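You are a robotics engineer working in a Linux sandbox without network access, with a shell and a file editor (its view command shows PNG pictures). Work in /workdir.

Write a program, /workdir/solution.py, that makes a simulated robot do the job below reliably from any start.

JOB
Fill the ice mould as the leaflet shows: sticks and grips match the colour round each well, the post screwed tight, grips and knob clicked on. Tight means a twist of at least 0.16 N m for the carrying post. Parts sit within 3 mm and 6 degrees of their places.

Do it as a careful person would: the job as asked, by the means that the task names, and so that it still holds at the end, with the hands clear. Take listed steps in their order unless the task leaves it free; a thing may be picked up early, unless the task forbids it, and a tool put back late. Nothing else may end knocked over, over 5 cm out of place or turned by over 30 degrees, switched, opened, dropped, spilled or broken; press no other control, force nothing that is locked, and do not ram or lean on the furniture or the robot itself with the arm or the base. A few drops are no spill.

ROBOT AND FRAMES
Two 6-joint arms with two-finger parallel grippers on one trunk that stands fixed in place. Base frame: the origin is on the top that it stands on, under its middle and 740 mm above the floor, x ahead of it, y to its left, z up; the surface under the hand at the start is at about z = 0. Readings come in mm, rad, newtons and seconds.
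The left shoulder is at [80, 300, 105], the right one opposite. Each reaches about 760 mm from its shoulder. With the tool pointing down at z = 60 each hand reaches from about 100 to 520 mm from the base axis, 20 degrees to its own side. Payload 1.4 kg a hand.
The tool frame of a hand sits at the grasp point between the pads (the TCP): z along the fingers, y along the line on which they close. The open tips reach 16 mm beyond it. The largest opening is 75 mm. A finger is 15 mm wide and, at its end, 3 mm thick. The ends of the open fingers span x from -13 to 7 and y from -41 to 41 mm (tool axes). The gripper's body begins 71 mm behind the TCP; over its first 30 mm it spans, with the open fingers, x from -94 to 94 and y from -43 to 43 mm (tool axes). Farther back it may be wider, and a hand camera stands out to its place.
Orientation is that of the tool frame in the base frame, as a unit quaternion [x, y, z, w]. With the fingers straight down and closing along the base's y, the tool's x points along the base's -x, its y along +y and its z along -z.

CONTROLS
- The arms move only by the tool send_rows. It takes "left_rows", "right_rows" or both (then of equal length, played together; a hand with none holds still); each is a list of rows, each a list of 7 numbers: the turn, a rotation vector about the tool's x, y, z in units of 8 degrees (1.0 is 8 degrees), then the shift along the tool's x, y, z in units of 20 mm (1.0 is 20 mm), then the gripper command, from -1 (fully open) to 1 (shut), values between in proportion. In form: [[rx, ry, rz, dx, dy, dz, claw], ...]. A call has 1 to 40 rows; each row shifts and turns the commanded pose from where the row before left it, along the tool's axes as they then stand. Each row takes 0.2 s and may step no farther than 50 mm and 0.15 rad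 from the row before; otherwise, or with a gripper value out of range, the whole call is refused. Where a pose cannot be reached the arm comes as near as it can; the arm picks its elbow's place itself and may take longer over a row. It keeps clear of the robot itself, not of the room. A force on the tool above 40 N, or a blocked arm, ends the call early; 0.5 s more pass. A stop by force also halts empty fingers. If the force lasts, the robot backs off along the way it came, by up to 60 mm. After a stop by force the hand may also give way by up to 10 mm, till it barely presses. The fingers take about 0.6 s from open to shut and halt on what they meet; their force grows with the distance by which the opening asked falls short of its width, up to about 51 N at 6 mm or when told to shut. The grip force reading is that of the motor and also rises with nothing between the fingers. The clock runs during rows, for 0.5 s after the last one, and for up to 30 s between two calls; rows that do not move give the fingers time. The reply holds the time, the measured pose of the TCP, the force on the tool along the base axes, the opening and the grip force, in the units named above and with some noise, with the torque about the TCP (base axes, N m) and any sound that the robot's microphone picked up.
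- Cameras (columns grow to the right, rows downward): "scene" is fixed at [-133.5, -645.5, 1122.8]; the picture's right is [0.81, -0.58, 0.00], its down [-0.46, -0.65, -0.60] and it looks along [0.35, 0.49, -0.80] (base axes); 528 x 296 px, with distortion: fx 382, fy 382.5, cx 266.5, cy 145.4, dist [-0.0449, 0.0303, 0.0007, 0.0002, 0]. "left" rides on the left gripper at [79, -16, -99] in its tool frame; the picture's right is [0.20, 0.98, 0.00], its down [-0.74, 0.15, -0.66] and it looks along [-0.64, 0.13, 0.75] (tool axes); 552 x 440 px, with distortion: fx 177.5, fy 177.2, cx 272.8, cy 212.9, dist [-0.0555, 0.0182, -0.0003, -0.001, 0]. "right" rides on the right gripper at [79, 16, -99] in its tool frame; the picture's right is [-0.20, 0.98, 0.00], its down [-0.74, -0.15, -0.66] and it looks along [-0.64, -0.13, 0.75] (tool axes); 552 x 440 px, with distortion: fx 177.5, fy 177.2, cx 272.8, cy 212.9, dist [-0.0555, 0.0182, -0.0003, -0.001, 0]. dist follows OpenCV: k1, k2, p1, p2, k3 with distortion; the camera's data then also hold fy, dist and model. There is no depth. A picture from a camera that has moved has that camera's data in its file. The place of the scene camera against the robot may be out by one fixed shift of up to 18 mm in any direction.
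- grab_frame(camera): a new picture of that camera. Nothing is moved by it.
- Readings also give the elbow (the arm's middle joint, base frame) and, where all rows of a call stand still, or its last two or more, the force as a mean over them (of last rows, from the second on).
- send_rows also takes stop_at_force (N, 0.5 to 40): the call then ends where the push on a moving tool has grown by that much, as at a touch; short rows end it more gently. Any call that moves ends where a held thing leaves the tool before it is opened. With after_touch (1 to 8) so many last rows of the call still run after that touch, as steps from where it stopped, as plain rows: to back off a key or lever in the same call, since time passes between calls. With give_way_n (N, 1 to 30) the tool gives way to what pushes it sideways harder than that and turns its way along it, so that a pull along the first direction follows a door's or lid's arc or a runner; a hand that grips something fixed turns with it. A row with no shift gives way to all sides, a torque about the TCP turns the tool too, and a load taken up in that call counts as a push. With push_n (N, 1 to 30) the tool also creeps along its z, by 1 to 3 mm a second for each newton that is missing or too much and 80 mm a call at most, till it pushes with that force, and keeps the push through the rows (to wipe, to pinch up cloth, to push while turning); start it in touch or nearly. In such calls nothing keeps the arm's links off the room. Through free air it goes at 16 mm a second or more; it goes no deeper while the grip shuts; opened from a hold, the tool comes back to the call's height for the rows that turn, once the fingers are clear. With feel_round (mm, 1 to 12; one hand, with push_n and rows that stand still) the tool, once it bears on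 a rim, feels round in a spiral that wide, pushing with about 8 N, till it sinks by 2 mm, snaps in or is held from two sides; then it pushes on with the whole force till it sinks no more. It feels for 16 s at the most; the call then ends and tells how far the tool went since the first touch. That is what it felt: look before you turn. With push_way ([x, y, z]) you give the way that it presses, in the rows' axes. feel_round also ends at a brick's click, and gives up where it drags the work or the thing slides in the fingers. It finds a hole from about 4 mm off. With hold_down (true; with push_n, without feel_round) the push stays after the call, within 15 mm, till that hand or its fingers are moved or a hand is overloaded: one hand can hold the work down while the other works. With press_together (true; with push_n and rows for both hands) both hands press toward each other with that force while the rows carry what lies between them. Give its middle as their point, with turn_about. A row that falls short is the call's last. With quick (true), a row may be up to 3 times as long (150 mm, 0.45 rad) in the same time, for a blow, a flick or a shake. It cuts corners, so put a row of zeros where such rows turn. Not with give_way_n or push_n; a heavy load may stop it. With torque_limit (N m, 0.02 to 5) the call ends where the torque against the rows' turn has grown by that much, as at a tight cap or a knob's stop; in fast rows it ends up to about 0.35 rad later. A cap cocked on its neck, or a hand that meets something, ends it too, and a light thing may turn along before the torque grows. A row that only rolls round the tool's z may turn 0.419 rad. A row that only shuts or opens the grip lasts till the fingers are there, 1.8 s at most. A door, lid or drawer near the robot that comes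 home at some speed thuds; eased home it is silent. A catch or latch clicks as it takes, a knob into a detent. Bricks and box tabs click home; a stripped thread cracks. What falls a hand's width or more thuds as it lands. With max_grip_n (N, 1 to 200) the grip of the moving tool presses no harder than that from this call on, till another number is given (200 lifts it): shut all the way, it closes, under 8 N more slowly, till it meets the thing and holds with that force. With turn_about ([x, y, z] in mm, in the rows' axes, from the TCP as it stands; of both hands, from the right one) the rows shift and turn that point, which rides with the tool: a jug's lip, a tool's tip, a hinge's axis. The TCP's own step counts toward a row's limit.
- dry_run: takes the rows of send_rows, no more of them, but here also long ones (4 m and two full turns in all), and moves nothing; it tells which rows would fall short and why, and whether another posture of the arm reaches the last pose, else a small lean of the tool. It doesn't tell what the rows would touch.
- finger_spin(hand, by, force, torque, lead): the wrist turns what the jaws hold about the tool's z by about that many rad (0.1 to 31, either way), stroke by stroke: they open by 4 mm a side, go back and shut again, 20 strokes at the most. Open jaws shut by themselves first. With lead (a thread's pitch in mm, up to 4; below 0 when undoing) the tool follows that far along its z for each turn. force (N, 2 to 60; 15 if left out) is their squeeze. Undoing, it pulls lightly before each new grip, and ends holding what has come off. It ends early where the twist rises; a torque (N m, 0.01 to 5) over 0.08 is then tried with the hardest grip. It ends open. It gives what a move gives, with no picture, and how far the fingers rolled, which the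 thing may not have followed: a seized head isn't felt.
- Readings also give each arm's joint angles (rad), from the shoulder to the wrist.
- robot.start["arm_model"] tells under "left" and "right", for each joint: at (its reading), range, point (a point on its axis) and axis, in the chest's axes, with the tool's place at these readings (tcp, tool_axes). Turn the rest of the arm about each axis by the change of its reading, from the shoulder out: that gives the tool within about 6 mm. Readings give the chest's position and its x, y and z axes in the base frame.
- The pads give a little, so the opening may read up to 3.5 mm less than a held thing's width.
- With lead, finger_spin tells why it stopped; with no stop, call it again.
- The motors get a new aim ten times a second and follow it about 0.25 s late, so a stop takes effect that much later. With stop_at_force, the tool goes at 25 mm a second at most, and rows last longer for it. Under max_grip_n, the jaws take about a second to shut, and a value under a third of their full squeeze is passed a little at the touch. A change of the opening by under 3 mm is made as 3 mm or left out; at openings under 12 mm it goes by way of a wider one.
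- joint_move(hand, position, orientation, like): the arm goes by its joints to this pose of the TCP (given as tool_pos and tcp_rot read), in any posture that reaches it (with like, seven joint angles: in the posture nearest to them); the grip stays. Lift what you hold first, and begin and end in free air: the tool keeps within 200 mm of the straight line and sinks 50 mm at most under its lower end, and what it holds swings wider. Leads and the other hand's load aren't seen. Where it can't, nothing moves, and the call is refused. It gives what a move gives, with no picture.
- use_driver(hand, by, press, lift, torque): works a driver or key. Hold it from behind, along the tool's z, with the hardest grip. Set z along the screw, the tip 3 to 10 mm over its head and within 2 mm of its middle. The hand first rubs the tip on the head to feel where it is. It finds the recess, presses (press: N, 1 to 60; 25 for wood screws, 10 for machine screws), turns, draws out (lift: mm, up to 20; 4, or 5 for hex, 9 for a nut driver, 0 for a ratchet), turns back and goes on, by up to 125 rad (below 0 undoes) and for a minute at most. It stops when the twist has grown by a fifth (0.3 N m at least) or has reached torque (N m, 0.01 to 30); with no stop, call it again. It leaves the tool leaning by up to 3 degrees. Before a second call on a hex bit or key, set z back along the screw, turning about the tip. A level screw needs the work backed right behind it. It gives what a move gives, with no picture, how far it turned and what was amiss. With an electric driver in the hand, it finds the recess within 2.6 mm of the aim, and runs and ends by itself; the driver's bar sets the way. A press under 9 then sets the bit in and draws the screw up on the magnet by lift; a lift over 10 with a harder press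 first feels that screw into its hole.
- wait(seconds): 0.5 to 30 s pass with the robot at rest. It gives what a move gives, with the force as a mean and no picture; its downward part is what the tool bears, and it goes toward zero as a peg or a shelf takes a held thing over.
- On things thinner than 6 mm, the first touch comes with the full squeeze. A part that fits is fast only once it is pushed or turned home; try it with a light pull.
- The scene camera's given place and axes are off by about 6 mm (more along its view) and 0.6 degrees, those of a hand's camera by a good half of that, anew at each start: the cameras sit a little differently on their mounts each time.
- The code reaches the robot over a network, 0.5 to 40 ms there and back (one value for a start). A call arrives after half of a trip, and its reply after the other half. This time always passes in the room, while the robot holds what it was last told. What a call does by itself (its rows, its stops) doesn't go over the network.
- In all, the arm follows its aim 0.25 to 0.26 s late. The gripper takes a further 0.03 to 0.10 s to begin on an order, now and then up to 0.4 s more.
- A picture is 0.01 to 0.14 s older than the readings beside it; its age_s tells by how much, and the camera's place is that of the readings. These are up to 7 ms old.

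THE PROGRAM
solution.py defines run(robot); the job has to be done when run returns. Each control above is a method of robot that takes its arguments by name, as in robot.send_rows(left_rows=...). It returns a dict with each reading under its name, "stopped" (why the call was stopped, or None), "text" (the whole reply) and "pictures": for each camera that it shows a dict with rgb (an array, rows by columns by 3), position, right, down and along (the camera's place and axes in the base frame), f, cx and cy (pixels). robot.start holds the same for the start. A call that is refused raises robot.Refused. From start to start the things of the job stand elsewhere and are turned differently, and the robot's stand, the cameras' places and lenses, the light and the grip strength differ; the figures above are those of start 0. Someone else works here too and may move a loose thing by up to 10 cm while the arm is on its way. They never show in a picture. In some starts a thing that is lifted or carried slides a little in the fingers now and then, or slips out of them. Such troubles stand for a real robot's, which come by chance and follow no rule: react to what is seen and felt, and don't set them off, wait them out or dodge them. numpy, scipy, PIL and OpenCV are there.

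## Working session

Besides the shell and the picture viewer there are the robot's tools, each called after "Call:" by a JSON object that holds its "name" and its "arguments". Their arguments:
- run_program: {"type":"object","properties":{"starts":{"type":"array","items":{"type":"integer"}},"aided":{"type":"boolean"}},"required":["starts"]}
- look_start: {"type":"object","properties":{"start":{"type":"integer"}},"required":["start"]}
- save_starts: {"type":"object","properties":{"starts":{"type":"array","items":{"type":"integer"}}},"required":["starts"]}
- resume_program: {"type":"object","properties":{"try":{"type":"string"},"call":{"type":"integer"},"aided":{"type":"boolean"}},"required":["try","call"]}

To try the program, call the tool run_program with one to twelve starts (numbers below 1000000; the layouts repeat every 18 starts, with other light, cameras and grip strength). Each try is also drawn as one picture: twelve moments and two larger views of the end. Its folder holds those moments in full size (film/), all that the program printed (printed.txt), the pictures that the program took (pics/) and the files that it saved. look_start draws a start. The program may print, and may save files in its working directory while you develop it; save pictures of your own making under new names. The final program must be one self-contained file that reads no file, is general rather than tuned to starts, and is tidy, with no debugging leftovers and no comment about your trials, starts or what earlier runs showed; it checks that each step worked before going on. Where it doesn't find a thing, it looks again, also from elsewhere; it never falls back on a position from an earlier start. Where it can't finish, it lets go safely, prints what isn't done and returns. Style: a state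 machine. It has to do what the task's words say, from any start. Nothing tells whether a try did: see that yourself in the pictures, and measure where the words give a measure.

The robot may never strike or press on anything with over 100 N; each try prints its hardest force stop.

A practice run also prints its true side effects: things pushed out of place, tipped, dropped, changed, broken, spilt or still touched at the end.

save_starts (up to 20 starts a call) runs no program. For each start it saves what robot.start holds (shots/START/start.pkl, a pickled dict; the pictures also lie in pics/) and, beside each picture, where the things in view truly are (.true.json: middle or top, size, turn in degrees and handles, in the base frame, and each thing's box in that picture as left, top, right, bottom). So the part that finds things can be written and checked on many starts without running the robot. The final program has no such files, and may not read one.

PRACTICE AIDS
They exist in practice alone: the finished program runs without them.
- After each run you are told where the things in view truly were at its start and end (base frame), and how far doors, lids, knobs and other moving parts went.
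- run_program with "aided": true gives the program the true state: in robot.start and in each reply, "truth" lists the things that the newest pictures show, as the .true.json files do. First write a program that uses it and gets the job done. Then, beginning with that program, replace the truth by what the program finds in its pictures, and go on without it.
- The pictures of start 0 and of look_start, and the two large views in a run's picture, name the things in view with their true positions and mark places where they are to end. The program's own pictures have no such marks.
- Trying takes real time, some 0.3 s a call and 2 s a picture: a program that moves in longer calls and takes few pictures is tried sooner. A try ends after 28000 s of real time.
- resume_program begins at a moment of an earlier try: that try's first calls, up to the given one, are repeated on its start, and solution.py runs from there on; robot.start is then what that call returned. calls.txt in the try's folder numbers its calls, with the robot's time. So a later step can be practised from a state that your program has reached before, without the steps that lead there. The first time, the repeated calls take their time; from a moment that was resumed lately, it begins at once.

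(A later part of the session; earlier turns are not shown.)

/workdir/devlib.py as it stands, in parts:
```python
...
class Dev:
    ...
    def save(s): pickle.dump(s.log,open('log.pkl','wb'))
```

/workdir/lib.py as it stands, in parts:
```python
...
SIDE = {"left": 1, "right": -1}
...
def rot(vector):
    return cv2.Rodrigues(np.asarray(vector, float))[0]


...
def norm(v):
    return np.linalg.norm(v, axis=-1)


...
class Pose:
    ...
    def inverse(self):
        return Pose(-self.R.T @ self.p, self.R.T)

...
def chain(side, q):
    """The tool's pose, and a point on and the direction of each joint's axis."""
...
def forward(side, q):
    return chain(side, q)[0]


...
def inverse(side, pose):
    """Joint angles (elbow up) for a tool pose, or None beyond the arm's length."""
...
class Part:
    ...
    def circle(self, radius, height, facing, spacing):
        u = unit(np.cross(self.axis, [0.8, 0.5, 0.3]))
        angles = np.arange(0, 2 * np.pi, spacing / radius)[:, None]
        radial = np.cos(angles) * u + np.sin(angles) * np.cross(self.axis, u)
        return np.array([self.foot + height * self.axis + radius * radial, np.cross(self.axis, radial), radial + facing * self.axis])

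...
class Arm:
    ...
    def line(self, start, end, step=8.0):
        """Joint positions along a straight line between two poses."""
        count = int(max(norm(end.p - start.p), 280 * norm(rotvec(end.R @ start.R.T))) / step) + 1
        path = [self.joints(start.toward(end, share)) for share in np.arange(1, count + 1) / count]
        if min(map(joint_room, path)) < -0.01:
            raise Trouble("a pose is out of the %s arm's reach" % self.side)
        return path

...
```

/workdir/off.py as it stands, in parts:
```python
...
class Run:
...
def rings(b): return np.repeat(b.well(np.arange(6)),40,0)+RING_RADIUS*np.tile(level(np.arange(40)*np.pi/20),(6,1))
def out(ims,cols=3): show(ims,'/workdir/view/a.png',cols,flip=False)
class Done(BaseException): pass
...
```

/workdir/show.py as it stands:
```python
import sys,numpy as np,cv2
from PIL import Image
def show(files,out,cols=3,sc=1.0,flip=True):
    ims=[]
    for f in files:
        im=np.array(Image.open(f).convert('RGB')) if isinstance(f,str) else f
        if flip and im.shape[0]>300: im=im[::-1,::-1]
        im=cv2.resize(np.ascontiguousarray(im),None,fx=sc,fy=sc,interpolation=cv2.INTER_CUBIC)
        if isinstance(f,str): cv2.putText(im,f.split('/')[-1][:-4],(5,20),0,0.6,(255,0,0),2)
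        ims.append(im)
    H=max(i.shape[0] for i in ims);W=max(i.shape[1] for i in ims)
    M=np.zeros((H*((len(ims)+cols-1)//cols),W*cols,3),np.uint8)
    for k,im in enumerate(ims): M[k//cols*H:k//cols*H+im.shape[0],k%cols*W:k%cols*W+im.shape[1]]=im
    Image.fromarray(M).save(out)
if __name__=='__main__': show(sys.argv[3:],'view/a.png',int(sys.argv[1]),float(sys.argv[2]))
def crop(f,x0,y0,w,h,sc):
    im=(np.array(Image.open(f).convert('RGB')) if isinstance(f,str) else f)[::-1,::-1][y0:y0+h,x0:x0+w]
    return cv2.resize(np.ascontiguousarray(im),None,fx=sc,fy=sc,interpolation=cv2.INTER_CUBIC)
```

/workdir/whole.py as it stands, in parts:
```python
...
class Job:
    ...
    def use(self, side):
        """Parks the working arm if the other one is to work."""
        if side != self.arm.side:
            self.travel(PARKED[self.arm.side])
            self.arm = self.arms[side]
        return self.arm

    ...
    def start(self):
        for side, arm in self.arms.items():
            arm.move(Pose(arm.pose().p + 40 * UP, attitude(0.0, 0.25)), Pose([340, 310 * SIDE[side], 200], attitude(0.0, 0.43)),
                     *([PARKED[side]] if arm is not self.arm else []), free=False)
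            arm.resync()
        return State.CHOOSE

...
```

View /workdir/start0/pics/000_scene.png

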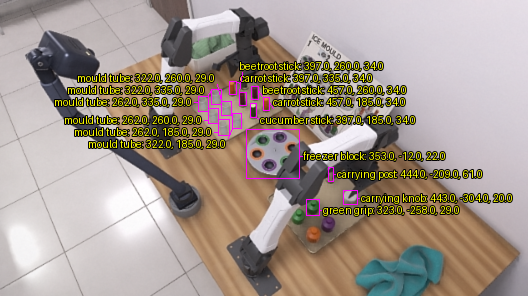

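```bash
cd /workdir && sed -n '/^#194 /,$p' runs/019_start0/log.txt | cut -c1-190 | head -150
```

```text
#194 t=335 PICK left tube at [256.78 179.1    2.03] -> Site(kind='tube', well=1) merit 17 lean 30
      fit[pick] tube shown 1.00 agreed 0.82 moved [2.29 0.21 2.77]
      fit[pick] tube shown 1.00 agreed 0.78 moved [ 0.13 -0.66  0.64]
      #199 jaws (0,) gap 33.0 moved [ 0.1  -0.48 -0.28] F [-1.4 -0.4  5. ] T [ 0.15  0.06 -0.05]
      #200 follow* err [ 0.2  -0.19  3.22] rot 16 F [-0.1 -3.  -4.9] T [-0.01 -0.14  0.15] gap 33.0
      fit[fit] tube shown 0.62 agreed 0.67 moved [-1.44  1.18  0.72]
      fit[fit] tube shown 0.61 agreed 0.54 moved [-11.24   7.1    5.85]
      load [15.97  0.58 37.96] [-0.49 -0.01 -0.87]
#201 t=345 CARRY 
#202 t=350 ALIGN 
      fit[fit] tube shown 0.62 agreed 0.44 moved [ 0.06  0.15 -0.2 ]
      fit[fit] tube shown 0.52 agreed 0.31 moved [ 3.51 10.83 13.31]
      #203 sight dblock [ 0.86  0.01 -0.73] tilt [-1. -1.] offset [-0.53  0.74 23.01] true-seen [-0.34 -0.3  -0.36] tilt 1
      fit[fit] tube shown 0.62 agreed 0.66 moved [0.04 0.17 0.16]
      fit[fit] tube shown 0.61 agreed 0.69 moved [0.14 0.36 0.12]
      #205 sight dblock [-0.44 -0.23 -1.07] tilt [-1. -2.] offset [-0.85  1.04  6.91] true-seen [-0.19 -0.72 -0.96] tilt 0
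      fit[fit] tube shown 0.62 agreed 0.72 moved [ 0.04 -0.02 -0.2 ]
      #207 sight dblock [ 0.15 -0.14 -0.8 ] tilt [-0. -1.] offset [0.3  0.22 6.68] true-seen [ 0.1  -0.51 -0.95] tilt 0
#207 t=353 LOWER 
      #208 follow* err [-3.19 -0.68 16.97] rot 28 F [ 5.1 -0.9 14. ] T [0.21 0.28 0.01] gap 33.0
      #209 follow* err [0.78 0.33 1.05] rot 4 F [ 1.1  0.6 -3.7] T [-0.05 -0.06 -0.02] gap 33.0
#209 t=356 ALIGN 
      fit[fit] tube shown 0.62 agreed 0.57 moved [-0.22 -0.57 -0.27]
      fit[fit] tube shown 0.54 agreed 0.53 moved [1.06 4.71 6.6 ]
      #210 sight dblock [-1.09 -1.35 -0.14] tilt [-3. -0.] offset [-1.58 -1.32 14.06] true-seen [ 0.5   1.12 -2.06] tilt 2
      fit[fit] tube shown 0.62 agreed 0.74 moved [0.23 0.21 0.14]
      #212 sight dblock [ 1.03  1.53 -0.72] tilt [-1. -2.] offset [-0.25 -1.85  5.72] true-seen [ 0.46  0.15 -0.12] tilt 1
      fit[fit] tube shown 0.59 agreed 0.75 moved [-0.03  0.3   0.14]
      #214 sight dblock [-0.13 -0.12 -0.91] tilt [-0. -2.] offset [0.23 0.68 7.68] true-seen [-0.02  0.04 -0.87] tilt 1
#214 t=359 LOWER 
      #215 follow* err [-1.34 -0.7  12.05] rot 27 F [ 1.6 -1.7  3.8] T [0.08 0.19 0.09] gap 33.0
      #216 follow* err [2.28 0.05 0.95] rot 2 F [-0.6 -0.1 -3.9] T [-0.04 -0.07  0.04] gap 32.9
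#216 t=362 ALIGN 
      fit[fit] tube shown 0.60 agreed 0.55 moved [-0.05 -0.13 -0.33]
      fit[fit] tube shown 0.54 agreed 0.41 moved [1.4  5.19 6.61]
      #217 sight dblock [-0.91 -1.53  0.75] tilt [-3.  1.] offset [ 1.26  0.46 12.95] true-seen [ 0.17  0.64 -2.81] tilt 3
      fit[fit] tube shown 0.59 agreed 0.69 moved [ 0.14 -0.18 -0.14]
      fit[fit] tube shown 0.54 agreed 0.38 moved [ 3.91 10.68  8.42]
      #219 sight dblock [ 1.37  1.49 -0.02] tilt [2. 2.] offset [ 2.11 -2.46  9.88] true-seen [ 0.52  0.64 -0.69] tilt 1
      fit[fit] tube shown 0.60 agreed 0.72 moved [-0.1   0.15  0.21]
      #221 sight dblock [0.03 0.06 0.03] tilt [-1.  2.] offset [1.15 0.6  6.49] true-seen [ 0.18  0.46 -1.48] tilt 1
#221 t=365 LOWER 
      #222 follow* err [-1.14  0.09  1.63] rot 8 F [1.7 0.6 3.7] T [ 0.15 -0.02 -0.07] gap 32.9
#222 t=366 RELEASE 
      #223 jaws (48,) gap 47.9 moved [ 0.85 -1.4   0.1 ] F [0.7 2.3 2. ] T [ 0.16 -0.02 -0.03]
      #224 follow* err [ 2.4  -0.87  0.25] rot 10 F [-9.6  3.6 -3.4] T [-0.03 -0.03  0.06] gap 47.9
#224 t=369 CHECK 
      #225 sight dblock [-0.69 -0.65 -0.44] tilt [ 1. -0.] 
      fit[check] tube shown 1.00 agreed 0.64 moved [0.3  0.96 0.91]
      TRUE mould tube [ 0.48  0.55 -0.54] z 10.0 tilt 0
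#225 t=369 PICK left tube at [319.52 330.38   3.55] -> Site(kind='tube', well=4) merit 18 lean 30
      fit[pick] tube shown 1.00 agreed 0.82 moved [1.4  0.58 2.06]
      fit[pick] tube shown 0.99 agreed 0.78 moved [-0.68 -0.49  0.79]
      #230 jaws (0,) gap 32.7 moved [ 0.3   0.02 -0.13] F [-0.4 -2.5  4.7] T [0.06 0.13 0.14]
      #231 follow* err [0.01 0.25 1.61] rot 9 F [ 1.1 -1.3 -5.6] T [ 0.01 -0.12  0.11] gap 32.7
      fit[fit] tube shown 0.60 agreed 0.99 moved [-1.04  0.16  0.16]
      load [16.93  0.52 37.65] [-0.5  -0.01 -0.87]
#232 t=379 CARRY 
#233 t=384 ALIGN 
      fit[fit] tube shown 0.60 agreed 0.55 moved [-0.91  0.01  0.86]
      fit[fit] tube shown 0.60 agreed 0.61 moved [-1.15 -0.09  1.31]
      #234 sight dblock [ 0.07  0.34 -0.24] tilt [ 1. -0.] offset [-0.58 -2.96 24.03] true-seen [ 1.24  0.91 -1.85] tilt 1
      fit[fit] tube shown 0.61 agreed 0.73 moved [ 0.86  0.01 -0.71]
      #236 sight dblock [-0.24 -0.23 -0.48] tilt [ 1. -2.] offset [0.91 0.82 6.27] true-seen [ 1.37  0.06 -0.76] tilt 1
#236 t=386 LOWER 
      #237 follow* err [-0.49 -0.55  2.42] rot 7 F [ 1.1 -1.2  6. ] T [ 0.2  -0.11 -0.07] gap 32.7
#237 t=387 RELEASE 
      #238 jaws (48,) gap 47.7 moved [0.34 0.32 0.56] F [ 0.2 -0.1  0.9] T [-0.03  0.01 -0.01]
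      #239 follow* err [ 1.93 -0.23 -0.17] rot 4 F [-1.6  0.5 -3.7] T [-0.14 -0.11  0.1 ] gap 47.7
#239 t=390 CHECK 
      #240 sight dblock [ 0.09 -0.45 -0.15] tilt [4. 1.] 
      fit[check] tube shown 1.00 agreed 0.93 moved [ 0.36 -0.01 -0.06]
      TRUE mould tube [ 0.62  0.46 -1.1 ] z 10.0 tilt 0
#240 t=390 PICK left tube at [318.46 254.54   3.27] -> Site(kind='tube', well=2) merit 19 lean 30
      fit[pick] tube shown 1.00 agreed 0.80 moved [ 1.49 -0.3   2.26]
      fit[pick] tube shown 1.00 agreed 0.74 moved [-0.58  0.26  0.42]
      #245 jaws (0,) gap 32.5 moved [ 0.11 -0.26 -0.35] F [-1.5  2.6  4.5] T [-0.05  0.12 -0.12]
      #246 follow* err [ 1.26 -0.29  2.34] rot 3 F [ 1.1 -2.9 -4.1] T [-0.08 -0.1   0.06] gap 32.5
      fit[fit] tube shown 0.60 agreed 0.98 moved [-1.05  0.51  0.13]
      load [16.69  0.26 38.56] [-0.5   0.   -0.87]
#247 t=400 CARRY 
#248 t=403 ALIGN 
      fit[fit] tube shown 0.59 agreed 0.44 moved [-0.09 -0.1   0.2 ]
      fit[fit] tube shown 0.61 agreed 0.42 moved [-5.13  4.85  2.52]
      #249 sight dblock [ 1.7   0.41 -0.13] tilt [ 0. -1.] offset [-1.71 -1.4  21.59] true-seen [ 0.78  0.25 -1.53] tilt 1
      fit[fit] tube shown 0.59 agreed 0.54 moved [-0.17  0.42  0.38]
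      fit[fit] tube shown 0.57 agreed 0.63 moved [-1.55  1.42  2.98]
      #251 sight dblock [-0.59 -0.33 -0.66] tilt [ 0. -3.] offset [-0.68  1.63  6.12] true-seen [ 1.6  -1.12 -1.63] tilt 0
      fit[fit] tube shown 0.59 agreed 0.51 moved [-0.37  0.43  0.51]
      fit[fit] tube shown 0.58 agreed 0.51 moved [-8.66 10.11  6.99]
      #253 sight dblock [-0.02  0.15 -0.6 ] tilt [ 2. -3.] offset [ 0.18 -1.22  7.27] true-seen [ 1.96 -1.16 -1.85] tilt 0
#253 t=406 LOWER 
      #254 follow* err [ 7.38 -7.12 18.99] rot 52 F [-1.  -1.2 14.5] T [0.23 0.22 0.04] gap 32.5
      #255 follow* err [ 0.94 -1.   -0.7 ] rot 2 F [ 1.4 -1.6 -4.1] T [-0.1  -0.11  0.  ] gap 32.5
#255 t=409 ALIGN 
      fit[fit] tube shown 0.59 agreed 0.33 moved [-0.22  0.01  0.23]
      fit[fit] tube shown 0.56 agreed 0.29 moved [-8.76 10.31 12.32]
      #256 sight dblock [0.61 0.08 0.17] tilt [-1. -3.] offset [12.15 -4.83 12.72] true-seen [ 1.54  0.03 -4.05] tilt 3
      fit[fit] tube shown 0.59 agreed 0.60 moved [ 0.64 -0.46 -0.8 ]
      fit[fit] tube shown 0.56 agreed 0.64 moved [-1.27  1.13  2.67]
      #258 sight dblock [-0.38  0.19 -0.55] tilt [ 2. -3.] offset [-0.35 -0.09  5.55] true-seen [ 1.   -0.41 -1.22] tilt 0
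#258 t=411 LOWER 
      #259 follow* err [-0.93  0.78  4.4 ] rot 6 F [-2.   1.5  7.5] T [-0.49 -0.38 -0.2 ] gap 32.5
#259 t=413 RELEASE 
      #260 jaws (48,) gap 48.3 moved [ 2.53  2.32 -0.33] F [0.4 3.5 7.7] T [-0.82 -0.29 -0.23]
      #261 follow* err [ 2.09  0.7  -0.22] rot 2 F [-0.2 -0.8 -4.7] T [-0.14 -0.07  0.05] gap 48.5
#261 t=415 CHECK 
      #262 sight dblock [ 0.31  0.3  -0.25] tilt [ 1. -4.] 
      fit[check] tube shown 1.00 agreed 0.80 moved [-0.8   0.26  0.43]
      TRUE mould tube [-0.32  0.57 -1.02] z 10.0 tilt 0
#262 t=415 PICK left tube at [318.61 179.76   3.73] -> Site(kind='tube', well=3) merit 19 lean 30
      fit[pick] tube shown 1.00 agreed 0.90 moved [ 0.92 -1.06  0.85]
      fit[pick] tube shown 1.00 agreed 0.88 moved [-0.02  0.04  0.49]
      #267 jaws (0,) gap 32.8 moved [-0.25  0.04 -0.77] F [ 0.7 -0.1  5.2] T [ 0.16  0.11 -0.06]
      #268 follow* err [ 0.94 -0.4   0.28] rot 4 F [-1.3 -2.4 -4.2] T [-0.09 -0.1   0.08] gap 32.8
      fit[fit] tube shown 0.60 agreed 0.76 moved [-1.29  0.76  0.4 ]
      load [16.34  0.28 37.54] [-0.5  -0.   -0.87]
#269 t=422 CARRY 
#270 t=426 ALIGN 
      fit[fit] tube shown 0.60 agreed 0.66 moved [-0.07  0.42  0.12]
      fit[fit] tube shown 0.60 agreed 0.68 moved [-0.13  0.49  0.09]
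      #271 sight dblock [-0.98 -0.51 -0.15] tilt [ 4. -4.] offset [ 1.99  1.35 21.08] true-seen [ 0.74 -0.25 -1.26] tilt 1
      fit[fit] tube shown 0.58 agreed 0.71 moved [ 0.21 -0.44 -0.18]
      #273 sight dblock [-0.44 -0.02 -0.29] tilt [ 2. -4.] offset [1.69 0.63 5.79] true-seen [ 0.38  0.22 -0.75] tilt 0
      fit[fit] tube shown 0.59 agreed 0.78 moved [-0.08  0.18  0.22]
      #275 sight dblock [-0.07 -0.26 -0.32] tilt [ 3. -4.] offset [-0.19 -0.76  6.36] true-seen [ 0.66 -0.27 -1.29] tilt 0
#275 t=429 LOWER 
      #276 follow* err [0.11 0.31 1.11] rot 5 F [-0.2 -0.1  2.3] T [ 0.05  0.16 -0.08] gap 32.8
#276 t=431 RELEASE 
      #277 jaws (48,) gap 47.8 moved [ 0.18 -0.18  0.02] F [-0.1  1.1  3.3] T [ 0.04  0.15 -0.05]
      #278 follow* err [ 2.32 -0.62 -1.01] rot 3 F [-0.6 -2.2 -4.2] T [-0.1  -0.05  0.14] gap 47.8
#278 t=433 CHECK 
      #279 sight dblock [0.52 0.41 0.13] tilt [ 4. -5.] 
      fit[check] tube shown 1.00 agreed 0.90 moved [ 0.25 -0.5  -0.26]
      TRUE mould tube [ 0.26 -0.01 -1.49] z 10.0 tilt 0
#279 t=433 PICK left orange stick at [395.9  329.65   4.3 ] -> Site(kind='stick', well=0) merit 18 lean 26
      fit[pick] orange stick shown 1.00 agreed 0.64 moved [3.31 0.34 0.41]
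      fit[pick] orange stick shown 1.00 agreed 0.84 moved [-2.39 -0.32  0.06]
      #284 jaws (0,) gap 19.9 moved [ 0.09 -0.12 -0.27] F [-1.8 -1.8  5.5] T [0.14 0.21 0.05]
      #285 follow* err [-0.61 -0.47 -1.86] rot 5 F [-0.8  0.3 -5.6] T [ 0.04 -0.11  0.  ] gap 19.9
      fit[fit] orange stick shown 0.62 agreed 0.84 moved [-0.44 -0.13  0.2 ]
      load [25.55 -0.18 57.02] [-0.44  0.   -0.9 ]
#286 t=442 CARRY 
      #287 follow err [1.01 0.78 5.48] rot 10 F [-6.7  8.3 -4.7] T [ 0.03 -0.19 -0.04] gap 19.9
#287 t=446 ALIGN 
      fit[fit] orange stick shown 0.62 agreed 0.87 moved [ 0.21  0.54 -0.55]
      #288 sight dblock [0.44 1.02 0.38] tilt [ 1. -0.] offset [ 1.11  0.7  55.65] true-seen [-0.55  1.73  1.05] tilt 0
      #289 follow err [-0.06 -0.05 -7.13] rot 13 F [ 9.  -7.3  3.8] T [-0.02  0.19  0.06] gap 19.9
      fit[fit] orange stick shown 0.62 agreed 0.52 moved [-0.11 -0.47  0.28]
      fit[fit] orange stick shown 0.61 agreed 0.49 moved [-0.14 -0.69  0.03]
```

View /workdir/runs/019_start0/film.png

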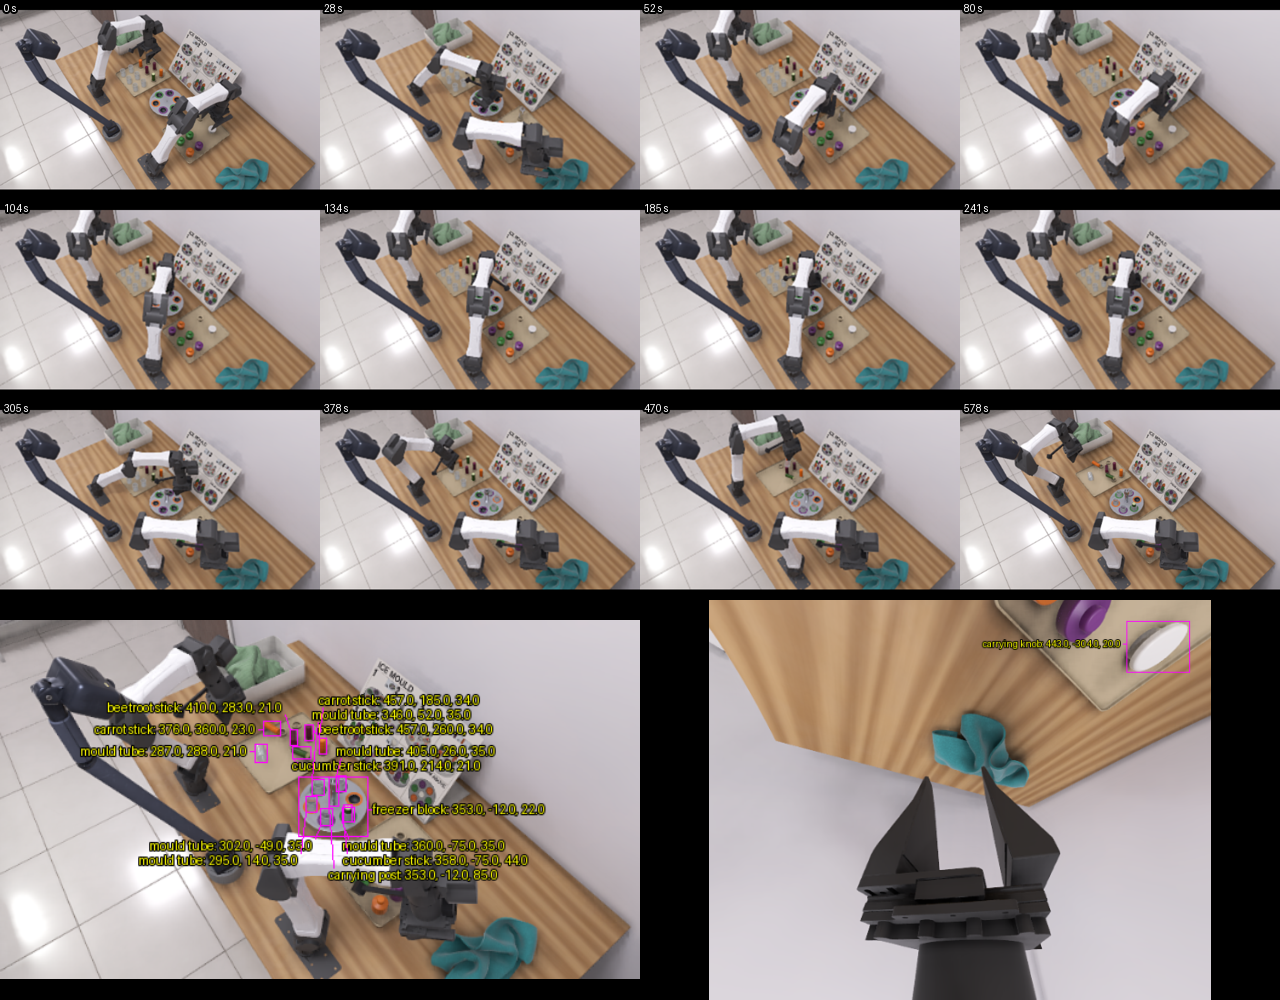

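```bash
cd /workdir && sed -n '/^#287 t/,$p' runs/019_start0/log.txt | cut -c1-190 | head -90
```

```text
#287 t=446 ALIGN 
      fit[fit] orange stick shown 0.62 agreed 0.87 moved [ 0.21  0.54 -0.55]
      #288 sight dblock [0.44 1.02 0.38] tilt [ 1. -0.] offset [ 1.11  0.7  55.65] true-seen [-0.55  1.73  1.05] tilt 0
      #289 follow err [-0.06 -0.05 -7.13] rot 13 F [ 9.  -7.3  3.8] T [-0.02  0.19  0.06] gap 19.9
      fit[fit] orange stick shown 0.62 agreed 0.52 moved [-0.11 -0.47  0.28]
      fit[fit] orange stick shown 0.61 agreed 0.49 moved [-0.14 -0.69  0.03]
      #290 sight dblock [ 0.02 -0.1   1.3 ] tilt [ 4. -2.] offset [-0.76 -0.27 29.43] true-seen [0.5  0.9  0.56] tilt 1
#290 t=448 LOWER 
      #291 follow* err [ 0.2  -0.34 -9.13] rot 20 F [ 9.1 -8.8  2.9] T [0.11 0.08 0.15] gap 19.9
      #292 follow* err [-0.42  0.13 -7.76] rot 14 F [ 8.9 -8.3  1.9] T [ 0.17 -0.04 -0.02] gap 19.9
#292 t=451 RELEASE 
      #293 jaws (36,) gap 22.6 moved [-0.18 -0.38  0.44] F [ 5.  -4.3 -0.9] T [ 0.14 -0.01 -0.02]
      #294 follow* err [-0.29 -0.55  2.58] rot 6 F [-9.3  8.3 -5.9] T [-0.09 -0.13 -0.02] gap 22.6
#294 t=458 CHECK 
      #295 sight dblock [-0.49 -0.51  0.4 ] tilt [ 5. -5.] 
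      fit[check] orange stick shown 0.34 agreed 0.41 moved [-0.28  0.21 -1.64]
      TRUE carrot stick [-1.1   1.85 48.02] z 63.0 tilt 0
#295 t=458 PICK left green stick at [391.26 179.8    4.52] -> Site(kind='stick', well=5) merit 18 lean 30
      fit[pick] green stick shown 1.00 agreed 0.32 moved [-0.67 -1.48 -0.16]
      fit[drop_gone] orange stick shown 0.54 agreed 0.25 moved [2.15 0.57 0.18]
PICK: the green stick isn't where it was
#297 t=461 RECOVER 
      #298 follow* err [ 0.32 -0.37 -1.71] rot 3 F [-1.  -1.7 -4.2] T [-0.06 -0.12  0.04] gap 22.7
#298 t=463 SURVEY 
      fit[drop_gone] purple stick shown 0.83 agreed 0.28 moved [2.43 2.72 0.27]
      fit[drop_gone] orange stick shown 1.00 agreed 0.19 moved [ 8.13 -3.11  0.65]
      fit[drop_gone] green stick shown 0.00 agreed 0.00 moved [0. 0. 0.]
      fit[drop_gone] green stick shown 0.00 agreed 0.00 moved [0. 0. 0.]
      purple stick [456.7  253.49   2.8 ]
      green stick [455.61 329.03   3.21]
      orange grip [ 255.57 -340.15    3.68]
      orange grip [ 317.64 -190.42    3.57]
      purple grip [ 257.9  -188.99    3.29]
      purple grip [ 316.3  -341.48    3.26]
      green grip [ 256.84 -264.76    3.94]
      green grip [ 316.87 -265.83    3.57]
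      knob [ 435.73 -312.72    3.58]
      green stick [443.94 322.17   3.94]
      purple stick [394.45 253.13   4.06]
      orange stick [452.7 177.1   3.5]
#306 t=478 PICK left green stick at [443.94 322.17   3.94] -> Site(kind='stick', well=5) merit 13 lean 22
      fit[pick] green stick shown 0.73 agreed 0.31 moved [3.87 1.23 0.38]
      fit[drop_gone] purple stick shown 0.87 agreed 0.16 moved [ 2.92 -1.11  0.37]
PICK: the green stick isn't where it was
#308 t=482 RECOVER 
      #309 follow* err [ 1.33 -0.48  1.26] rot 9 F [-7.5 -0.6 -5.3] T [ 0.   -0.11  0.01] gap 22.9
#309 t=484 SURVEY 
      fit[drop_gone] green stick shown 1.00 agreed 0.44 moved [ 0.67 -0.26  0.2 ]
      fit[drop_gone] green stick shown 1.00 agreed 0.33 moved [ 0.18 -0.1   0.11]
      fit[drop_gone] purple stick shown 0.49 agreed 0.37 moved [ 7.61 -1.9   0.34]
SURVEY: not found: purple stick, green stick
#319 t=504 RECOVER 
      #320 follow* err [ 0.68  0.04 -0.66] rot 2 F [-7.5 -3.5 -7.6] T [ 0.01 -0.11 -0.01] gap 24.4
#320 t=508 SURVEY 
   #321 send_rows: None ['heard: thud']
      purple stick [456.7  253.49   2.8 ]
      green stick [455.61 329.03   3.21]
      orange grip [ 255.57 -340.15    3.68]
      orange grip [ 317.64 -190.42    3.57]
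      purple grip [ 257.9  -188.99    3.29]
      purple grip [ 316.3  -341.48    3.26]
      green grip [ 256.84 -264.76    3.94]
      green grip [ 316.87 -265.83    3.57]
      knob [ 435.73 -312.72    3.58]
      orange stick [452.7 177.1   3.5]
      purple stick [435.57 256.34   4.01]
      green stick [447.41 325.39   5.75]
#324 t=514 PICK left green stick at [447.41 325.39   5.75] -> Site(kind='stick', well=5) merit 13 lean 30
      fit[pick] green stick shown 0.40 agreed 1.00 moved [6.81 3.14 0.66]
      fit[drop_gone] green stick shown 0.00 agreed 0.00 moved [0. 0. 0.]
      fit[drop_gone] purple stick shown 0.89 agreed 0.31 moved [ 2.78  0.34 -0.55]
      fit[pick] green stick shown 0.42 agreed 0.95 moved [-0.36 -1.25  0.12]
      #329 jaws (0,) gap 20.1 moved [ 0.39  0.23 -0.01] F [ 0.5 -2.3  5.4] T [0.02 0.13 0.11]
      #330 follow* err [ 0.73 -0.4  -3.24] rot 4 F [-0.2 -0.2 -4.4] T [ 0.01 -0.11  0.  ] gap 20.1
      fit[fit] green stick shown 0.62 agreed 0.87 moved [ 1.72  1.44 -1.32]
      load [26.27  0.55 59.63] [-0.5  -0.   -0.87]
#331 t=522 CARRY 
#332 t=528 ALIGN 
      fit[fit] green stick shown 0.64 agreed 0.90 moved [ 1.1   0.22 -0.7 ]
      #333 sight dblock [-0.44 -0.46  0.23] tilt [ 3. -1.] offset [ 0.8   1.   54.06] true-seen [-0.94 -0.16  0.83] tilt 0
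      #334 follow err [ 0.63  0.84 -7.55] rot 20 F [  7.  -10.8   3.8] T [ 0.2  -0.03 -0.05] gap 20.1
      fit[fit] green stick shown 0.63 agreed 0.88 moved [ 0.2  -0.05 -0.09]
      #335 sight dblock [0.07 0.61 0.61] tilt [ 4. -1.] offset [-0.37  1.25 28.92] true-seen [-0.95 -0.89  0.59] tilt 1
      #336 follow err [-0.19 -1.12 -7.97] rot 16 F [  5.8 -13.4   4.4] T [ 0.19 -0.01 -0.06] gap 20.1
      fit[fit] green stick shown 0.63 agreed 0.88 moved [ 0.24  0.01 -0.21]
      #337 sight dblock [ 0.28 -0.06  0.76] tilt [4. 0.] offset [-0.61 -0.5  28.49] true-seen [-1.01 -0.44  0.75] tilt 1
#337 t=530 LOWER 
      #338 follow* err [ 0.03 -0.69 -6.96] rot 16 F [  6.  -10.9   3.9] T [0.04 0.09 0.06] gap 20.1
      #339 follow* err [ 0.29 -0.36 -6.37] rot 19 F [  6.6 -11.    1.5] T [ 0.12  0.06 -0.07] gap 20.1
#339 t=533 RELEASE 
```

```bash
cd /workdir && cat > j1.py <<'EOF'
from off import *
# table of all send_rows: commanded joints (last row), reached joints, previous joints
D=[]
for st in (0,1,2,3,4,5,8,11,13,14):
    R=Run('019_start%d'%st);cmd={h:forward(h,np.delete(np.array(R.start[h+'_joint angles']),2)) for h in SIDE}
    qprev={h:np.delete(np.array(R.start[h+'_joint angles']),2) for h in SIDE}
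    stt={x['n']:x['state'] for x in R.states};state='START'
    for n in sorted(R.calls):
        name,kw,r=R.calls[n]
        if n-1 in stt: state=stt[n-1]
        if name=='joint_move':
            h=kw['hand'];cmd[h]=Pose(kw['position'],Rotation.from_quat(kw['orientation']).as_matrix());qprev[h]=R.q(n,h)
        if name=='send_rows':
            h='left' if 'left_rows' in kw else 'right';o=[inverse(h,cmd[h])]
            for row in kw[h+'_rows']:
                cmd[h]=cmd[h]@Pose(np.array(row[3:6])*20,rot(np.radians(8)*np.array(row[:3])));o.append(inverse(h,cmd[h]))
            q=R.q(n,h)
            if all(x is not None for x in o):
                D.append(dict(st=st,n=n,h=h,state=state,cmd=np.array(o),q=q,q0=qprev[h],F=np.array(r[h+'_contact_force']),T=np.array(r[h+'_torque']),stopped=r['stopped'],gap=r[h+'_finger_gap'],t=r['time'],p=np.array(r[h+'_tool_pos'])))
            qprev[h]=q
pickle.dump(D,open('j1.pkl','wb'));print(len(D))
for d in D:
    if d['st']==0 and 283<d['n']<295 or d['st']==0 and 330<d['n']<340:
        print(d['n'],d['state'],len(d['cmd']),'q',d['q'],'dq',((d['q']-d['q0'])*1000).round(),'cmd-q',((d['cmd'][-1]-d['q'])*1000).round(),'last',((d['cmd'][-1]-d['cmd'][max(len(d['cmd'])-3,0)])*1000).round())
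EOF
OMP_NUM_THREADS=1 python3 j1.py
```

```text
2205
284 PICK 2 q [-0.1   0.04  2.06  0.59  1.59  0.02] dq [ 0.  0.  0. -2. -2. -2.] cmd-q [ -9.  17.  23. -25. -19.   3.] last [0. 0. 0. 0. 0. 0.]
285 PICK 6 q [-0.1   0.01  1.93  0.75  1.59  0.02] dq [   2.  -28. -129.  162.    2.    0.] cmd-q [ -4. -24. -24.  18.  -2.  -1.] last [ -0.  -4. -31.  36.  -0.  -0.]
287 CARRY 19 q [0.78 0.62 0.92 1.11 1.59 0.02] dq [  876.   618. -1004.   365.    -5.     0.] cmd-q [ 10.  19.  -7.   8. -21.  19.] last [ 4.  6. -5.  1. -3.  1.]
289 ALIGN 5 q [0.78 0.62 1.03 1.03 1.59 0.02] dq [  3.  -5. 107. -84.   5.   2.] cmd-q [  7. -32.  11. -18.  17. -19.] last [ 18. -18.  47. -38.  18. -18.]
291 LOWER 5 q [0.78 0.62 1.11 0.96 1.59 0.01] dq [ -2.  -4.  82. -71.  -5.  -5.] cmd-q [ -1. -44.  23. -27. -22. -16.] last [ -0.  -6.  21. -19.  -1.  -1.]
292 LOWER 6 q [0.78 0.6  1.24 0.84 1.59 0.02] dq [   0.  -16.  131. -124.   -2.    9.] cmd-q [ -1. -34.  13. -18. -20.  14.] last [ -0.  -4.  18. -17.  -0.   0.]
293 RELEASE 2 q [0.78 0.6  1.24 0.84 1.59 0.02] dq [ 0.  0.  0.  0. -1.  0.] cmd-q [ -1. -34.  13. -18. -19.  14.] last [0. 0. 0. 0. 0. 0.]
294 RELEASE 6 q [0.77 0.61 1.04 1.03 1.59 0.02] dq [  -5.   11. -203.  190.    1.   -2.] cmd-q [-12.  20. -15.  13.  -2.   1.] last [ -0.   5. -36.  31.  -0.  -0.]
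332 CARRY 23 q [0.99 0.63 0.91 1.23 1.99 0.83] dq [1024.  455. -850.  513.  202.  473.] cmd-q [  8.  21.  -9.   8.  20. -16.] last [ 1.  8. -3.  3.  7. -4.]
334 ALIGN 5 q [0.98 0.62 1.   1.15 1.98 0.83] dq [ -9.  -5.  99. -77.  -7.   5.] cmd-q [ -7. -38.  14. -19. -20.  21.] last [-18. -41.  48. -38. -18.  18.]
336 ALIGN 5 q [0.99 0.62 1.01 1.15 1.98 0.84] dq [ 6. -4.  6. -5.  5.  7.] cmd-q [-11. -40.  15. -19. -22.  16.] last [-18. -18.  48. -38. -18.  18.]
338 LOWER 5 q [0.99 0.61 1.1  1.07 1.98 0.83] dq [  1. -15.  92. -79.   0.  -7.] cmd-q [ -3. -40.  19. -20.  -1. -16.] last [ -0.  -7.  21. -18.  -0.  -0.]
339 LOWER 6 q [0.99 0.6  1.22 0.96 1.98 0.84] dq [   0.   -2.  112. -105.    0.    7.] cmd-q [ -0. -45.  29. -30.  -0.  17.] last [ -0.  -3.  18. -17.  -0.   0.]
```

```bash
cd /workdir && cat > j2.py <<'EOF'
from off import *
import matplotlib;matplotlib.use('Agg');import matplotlib.pyplot as plt
D=pickle.load(open('j1.pkl','rb'))
fig,ax=plt.subplots(3,6,figsize=(20,11))
for j in range(6):
    X=[]
    for d in D:
        if d['stopped'] or d['state'] in('CLICK','LOWER','SCREW','RECOVER') or len(d['cmd'])<4: continue
        c=d['cmd'][:,j];dc=np.diff(c);nz=np.flatnonzero(abs(dc)>1e-5)
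        if not len(nz): continue
        way=np.sign(dc[nz[-1]]);k=nz[-1]
        while k>0 and dc[k-1]*way>=-1e-5: k-=1
        run=abs(c[-1]-c[k])
        if run<0.09: continue
        P,pts,axs=chain(d['h'],d['q']);r=norm((P.p-pts[j])[:2]) if j else 0
        X.append([way,(c[-1]-d['q'][j])*1000,norm((P.p-pts[1])[:2]),abs(dc[nz[-1]])*1000,d['st']+(0.4 if d['h']=='right' else 0),d['q'][2]])
    X=np.array(X)
    for i,(k,nm) in enumerate([(2,'reach'),(3,'last step'),(4,'start')]):
        ax[i,j].scatter(X[:,k],X[:,1],c=X[:,0],s=4,cmap='bwr');ax[i,j].set_title('j%d %s'%(j,nm));ax[i,j].set_ylim(-60,60);ax[i,j].grid()
    ax[1,j].set_xlim(0,70)
plt.tight_layout();plt.savefig('view/a.png',dpi=75)
EOF
OMP_NUM_THREADS=1 python3 j2.py
```

```text
Traceback (most recent call last):
  File "/workdir/j2.py", line 2, in <module>
    import matplotlib;matplotlib.use('Agg');import matplotlib.pyplot as plt
    ^^^^^^^^^^^^^^^^^
ModuleNotFoundError: No module named 'matplotlib'
```

View /workdir/view/a.png

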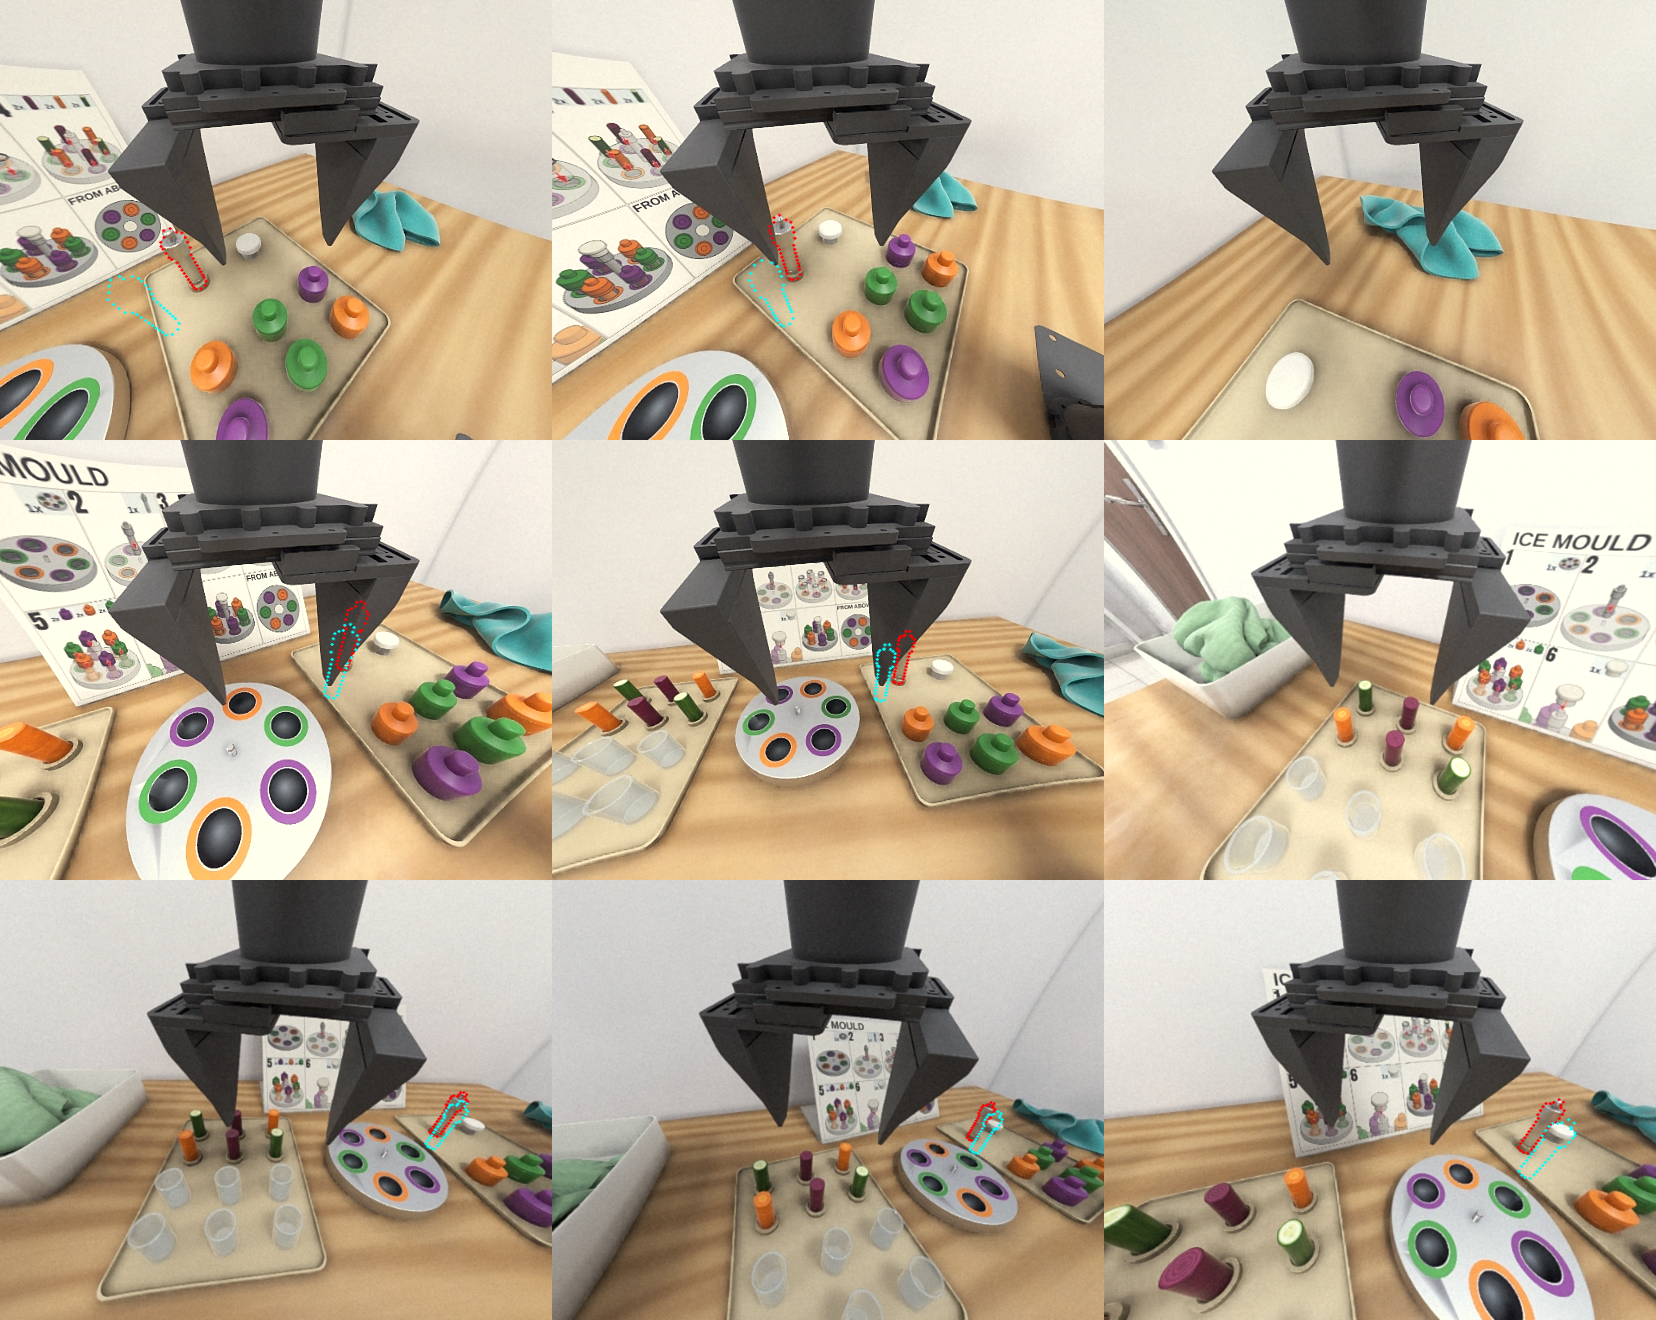

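```bash
cd /workdir && cat > plot.py <<'EOF'
import cv2,numpy as np
def scatter(x,y,c=None,title='',xl=None,yl=None,size=(260,240)):
    W,H=size;im=np.full((H,W,3),255,np.uint8);x=np.asarray(x,float);y=np.asarray(y,float)
    xl=xl or (x.min(),x.max()+1e-9);yl=yl or (y.min(),y.max()+1e-9)
    fx=lambda v:int(28+(v-xl[0])/(xl[1]-xl[0])*(W-34));fy=lambda v:int(H-16-(v-yl[0])/(yl[1]-yl[0])*(H-32))
    def ticks(l):
        s=10**np.floor(np.log10((l[1]-l[0])/3));s*=min([1,2,5,10],key=lambda k:abs((l[1]-l[0])/(s*k)-6));return np.arange(np.ceil(l[0]/s),l[1]/s+1e-6)*s
    for t in ticks(xl): cv2.line(im,(fx(t),14),(fx(t),H-16),(225,225,225));cv2.putText(im,'%g'%round(t,4),(fx(t)-8,H-4),0,.3,(0,0,0))
    for t in ticks(yl): cv2.line(im,(28,fy(t)),(W-6,fy(t)),(225,225,225) if abs(t)>1e-9 else (150,150,150));cv2.putText(im,'%g'%round(t,4),(1,fy(t)+3),0,.3,(0,0,0))
    P=[(200,0,0),(0,0,220),(0,150,0),(0,140,255),(150,0,150),(120,120,0),(0,0,0)]
    for i in range(len(x)): cv2.circle(im,(fx(x[i]),fy(y[i])),1,P[int(c[i])%7] if c is not None else P[0],-1)
    cv2.putText(im,title,(30,11),0,.4,(0,0,0));return im
def grid(ims,cols,f='/workdir/view/a.png'):
    ims=list(ims)+[np.full_like(ims[0],255)]*(-len(ims)%cols);cv2.imwrite(f,np.vstack([np.hstack(ims[i:i+cols]) for i in range(0,len(ims),cols)]))
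EOF
cat > j2.py <<'EOF'
from off import *
from plot import *
D=pickle.load(open('j1.pkl','rb'));I={}
for j in range(6):
    X=[]
    for d in D:
        if d['stopped'] or d['state'] in('CLICK','LOWER','SCREW','RECOVER') or len(d['cmd'])<4: continue
        c=d['cmd'][:,j];dc=np.diff(c);nz=np.flatnonzero(abs(dc)>1e-5)
        if not len(nz): continue
        way=np.sign(dc[nz[-1]]);k=nz[-1]
        while k>0 and dc[k-1]*way>=-1e-5: k-=1
        run=abs(c[-1]-c[k])
        if run<0.09: continue
        P,pts,axs=chain(d['h'],d['q'])
        X.append([way>0,(c[-1]-d['q'][j])*1000,norm((P.p-pts[1])[:2]),abs(dc[nz[-1]])*1000,d['st']+(0.4 if d['h']=='right' else 0),d['q'][2]])
    X=np.array(X)
    for i,(k,nm,xl) in enumerate([(2,'reach',None),(3,'last step',(0,70)),(4,'start',None),(5,'elbow',None)]): I[i,j]=scatter(X[:,k],X[:,1],X[:,0],'j%d %s'%(j,nm),xl,(-60,60))
grid([I[k] for k in sorted(I)],6)
EOF
OMP_NUM_THREADS=1 python3 j2.py
```

```text
(no output)
```

View /workdir/view/a.png

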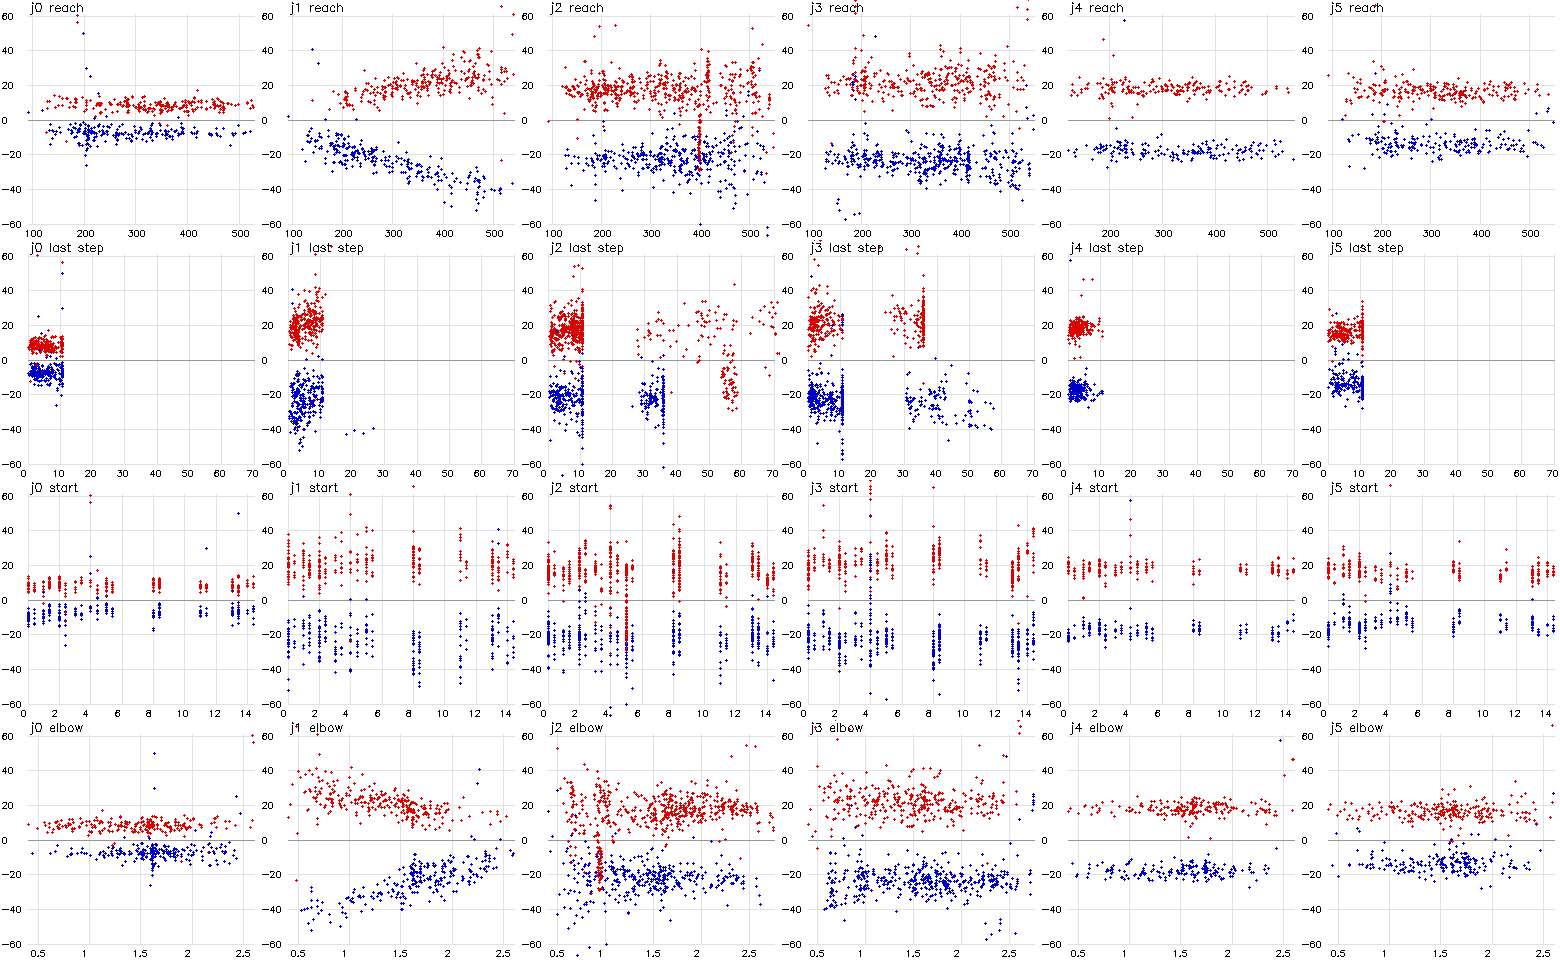

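```bash
cd /workdir && cat > j3.py <<'EOF'
from off import *
from plot import *
D=pickle.load(open('j1.pkl','rb'))
def feats(d):
    o=[]
    for j in range(6):
        c=d['cmd'][:,j];dc=np.diff(c);nz=np.flatnonzero(abs(dc)>1e-5)
        if not len(nz): o.append((0,0));continue
        way=np.sign(dc[nz[-1]]);k=nz[-1]
        while k>0 and dc[k-1]*way>=-1e-5: k-=1
        o.append((way,abs(c[-1]-c[k])))
    return np.array(o)
X=[]
for d in D:
    if d['stopped'] or d['state'] in('CLICK','LOWER','SCREW','RECOVER') or len(d['cmd'])<4: continue
    f=feats(d);P,pts,axs=chain(d['h'],d['q']);reach=norm((P.p-pts[1])[:2])
    e=(d['cmd'][-1]-d['q'])*1000;m=np.array([8,0,20,23,18,15.])*f[:,0]+[0,0,-2,-1,0,1];m[1]=f[1,0]*(2+.065*reach)-.012*reach
    r=np.where(f[:,1]>.085,e-m,np.nan);X.append([*r,d['st'],d['n'],d['h']=='right',reach,*d['q'],len(d['cmd']),*f[:,0]])
X=np.array(X);np.save('j3.npy',X);I=[]
def sc(a,b,c,t,xl=None):
    k=np.isfinite(a)&np.isfinite(b);I.append(scatter(a[k],b[k],c[k],t,xl,(-30,30)))
sc(X[:,1],X[:,2],X[:,8],'j2 vs j1',(-30,30));sc(X[:,2],X[:,3],X[:,8],'j3 vs j2',(-30,30));sc(X[:,1],X[:,3],X[:,8],'j3 vs j1',(-30,30));sc(X[:,0],X[:,5],X[:,8],'j5 vs j0',(-30,30));sc(X[:,16],X[:,2],X[:,19]>0,'j2 vs rows');sc(X[:,13],X[:,3],X[:,20]>0,'j3 vs q3')
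for st in (0,8,13):
    for j in (0,1,2,3,4,5):
        k=X[:,6]==st;sc(X[k,7],X[k,j],X[k,8]*2+(X[k,17+j]>0),'start %d j%d vs n'%(st,j))
grid(I,6);print(np.nanstd(X[:,:6],0))
EOF
OMP_NUM_THREADS=1 python3 j3.py
```

```text
[ 6.14  7.4  14.13 11.23  5.73  5.87]
```

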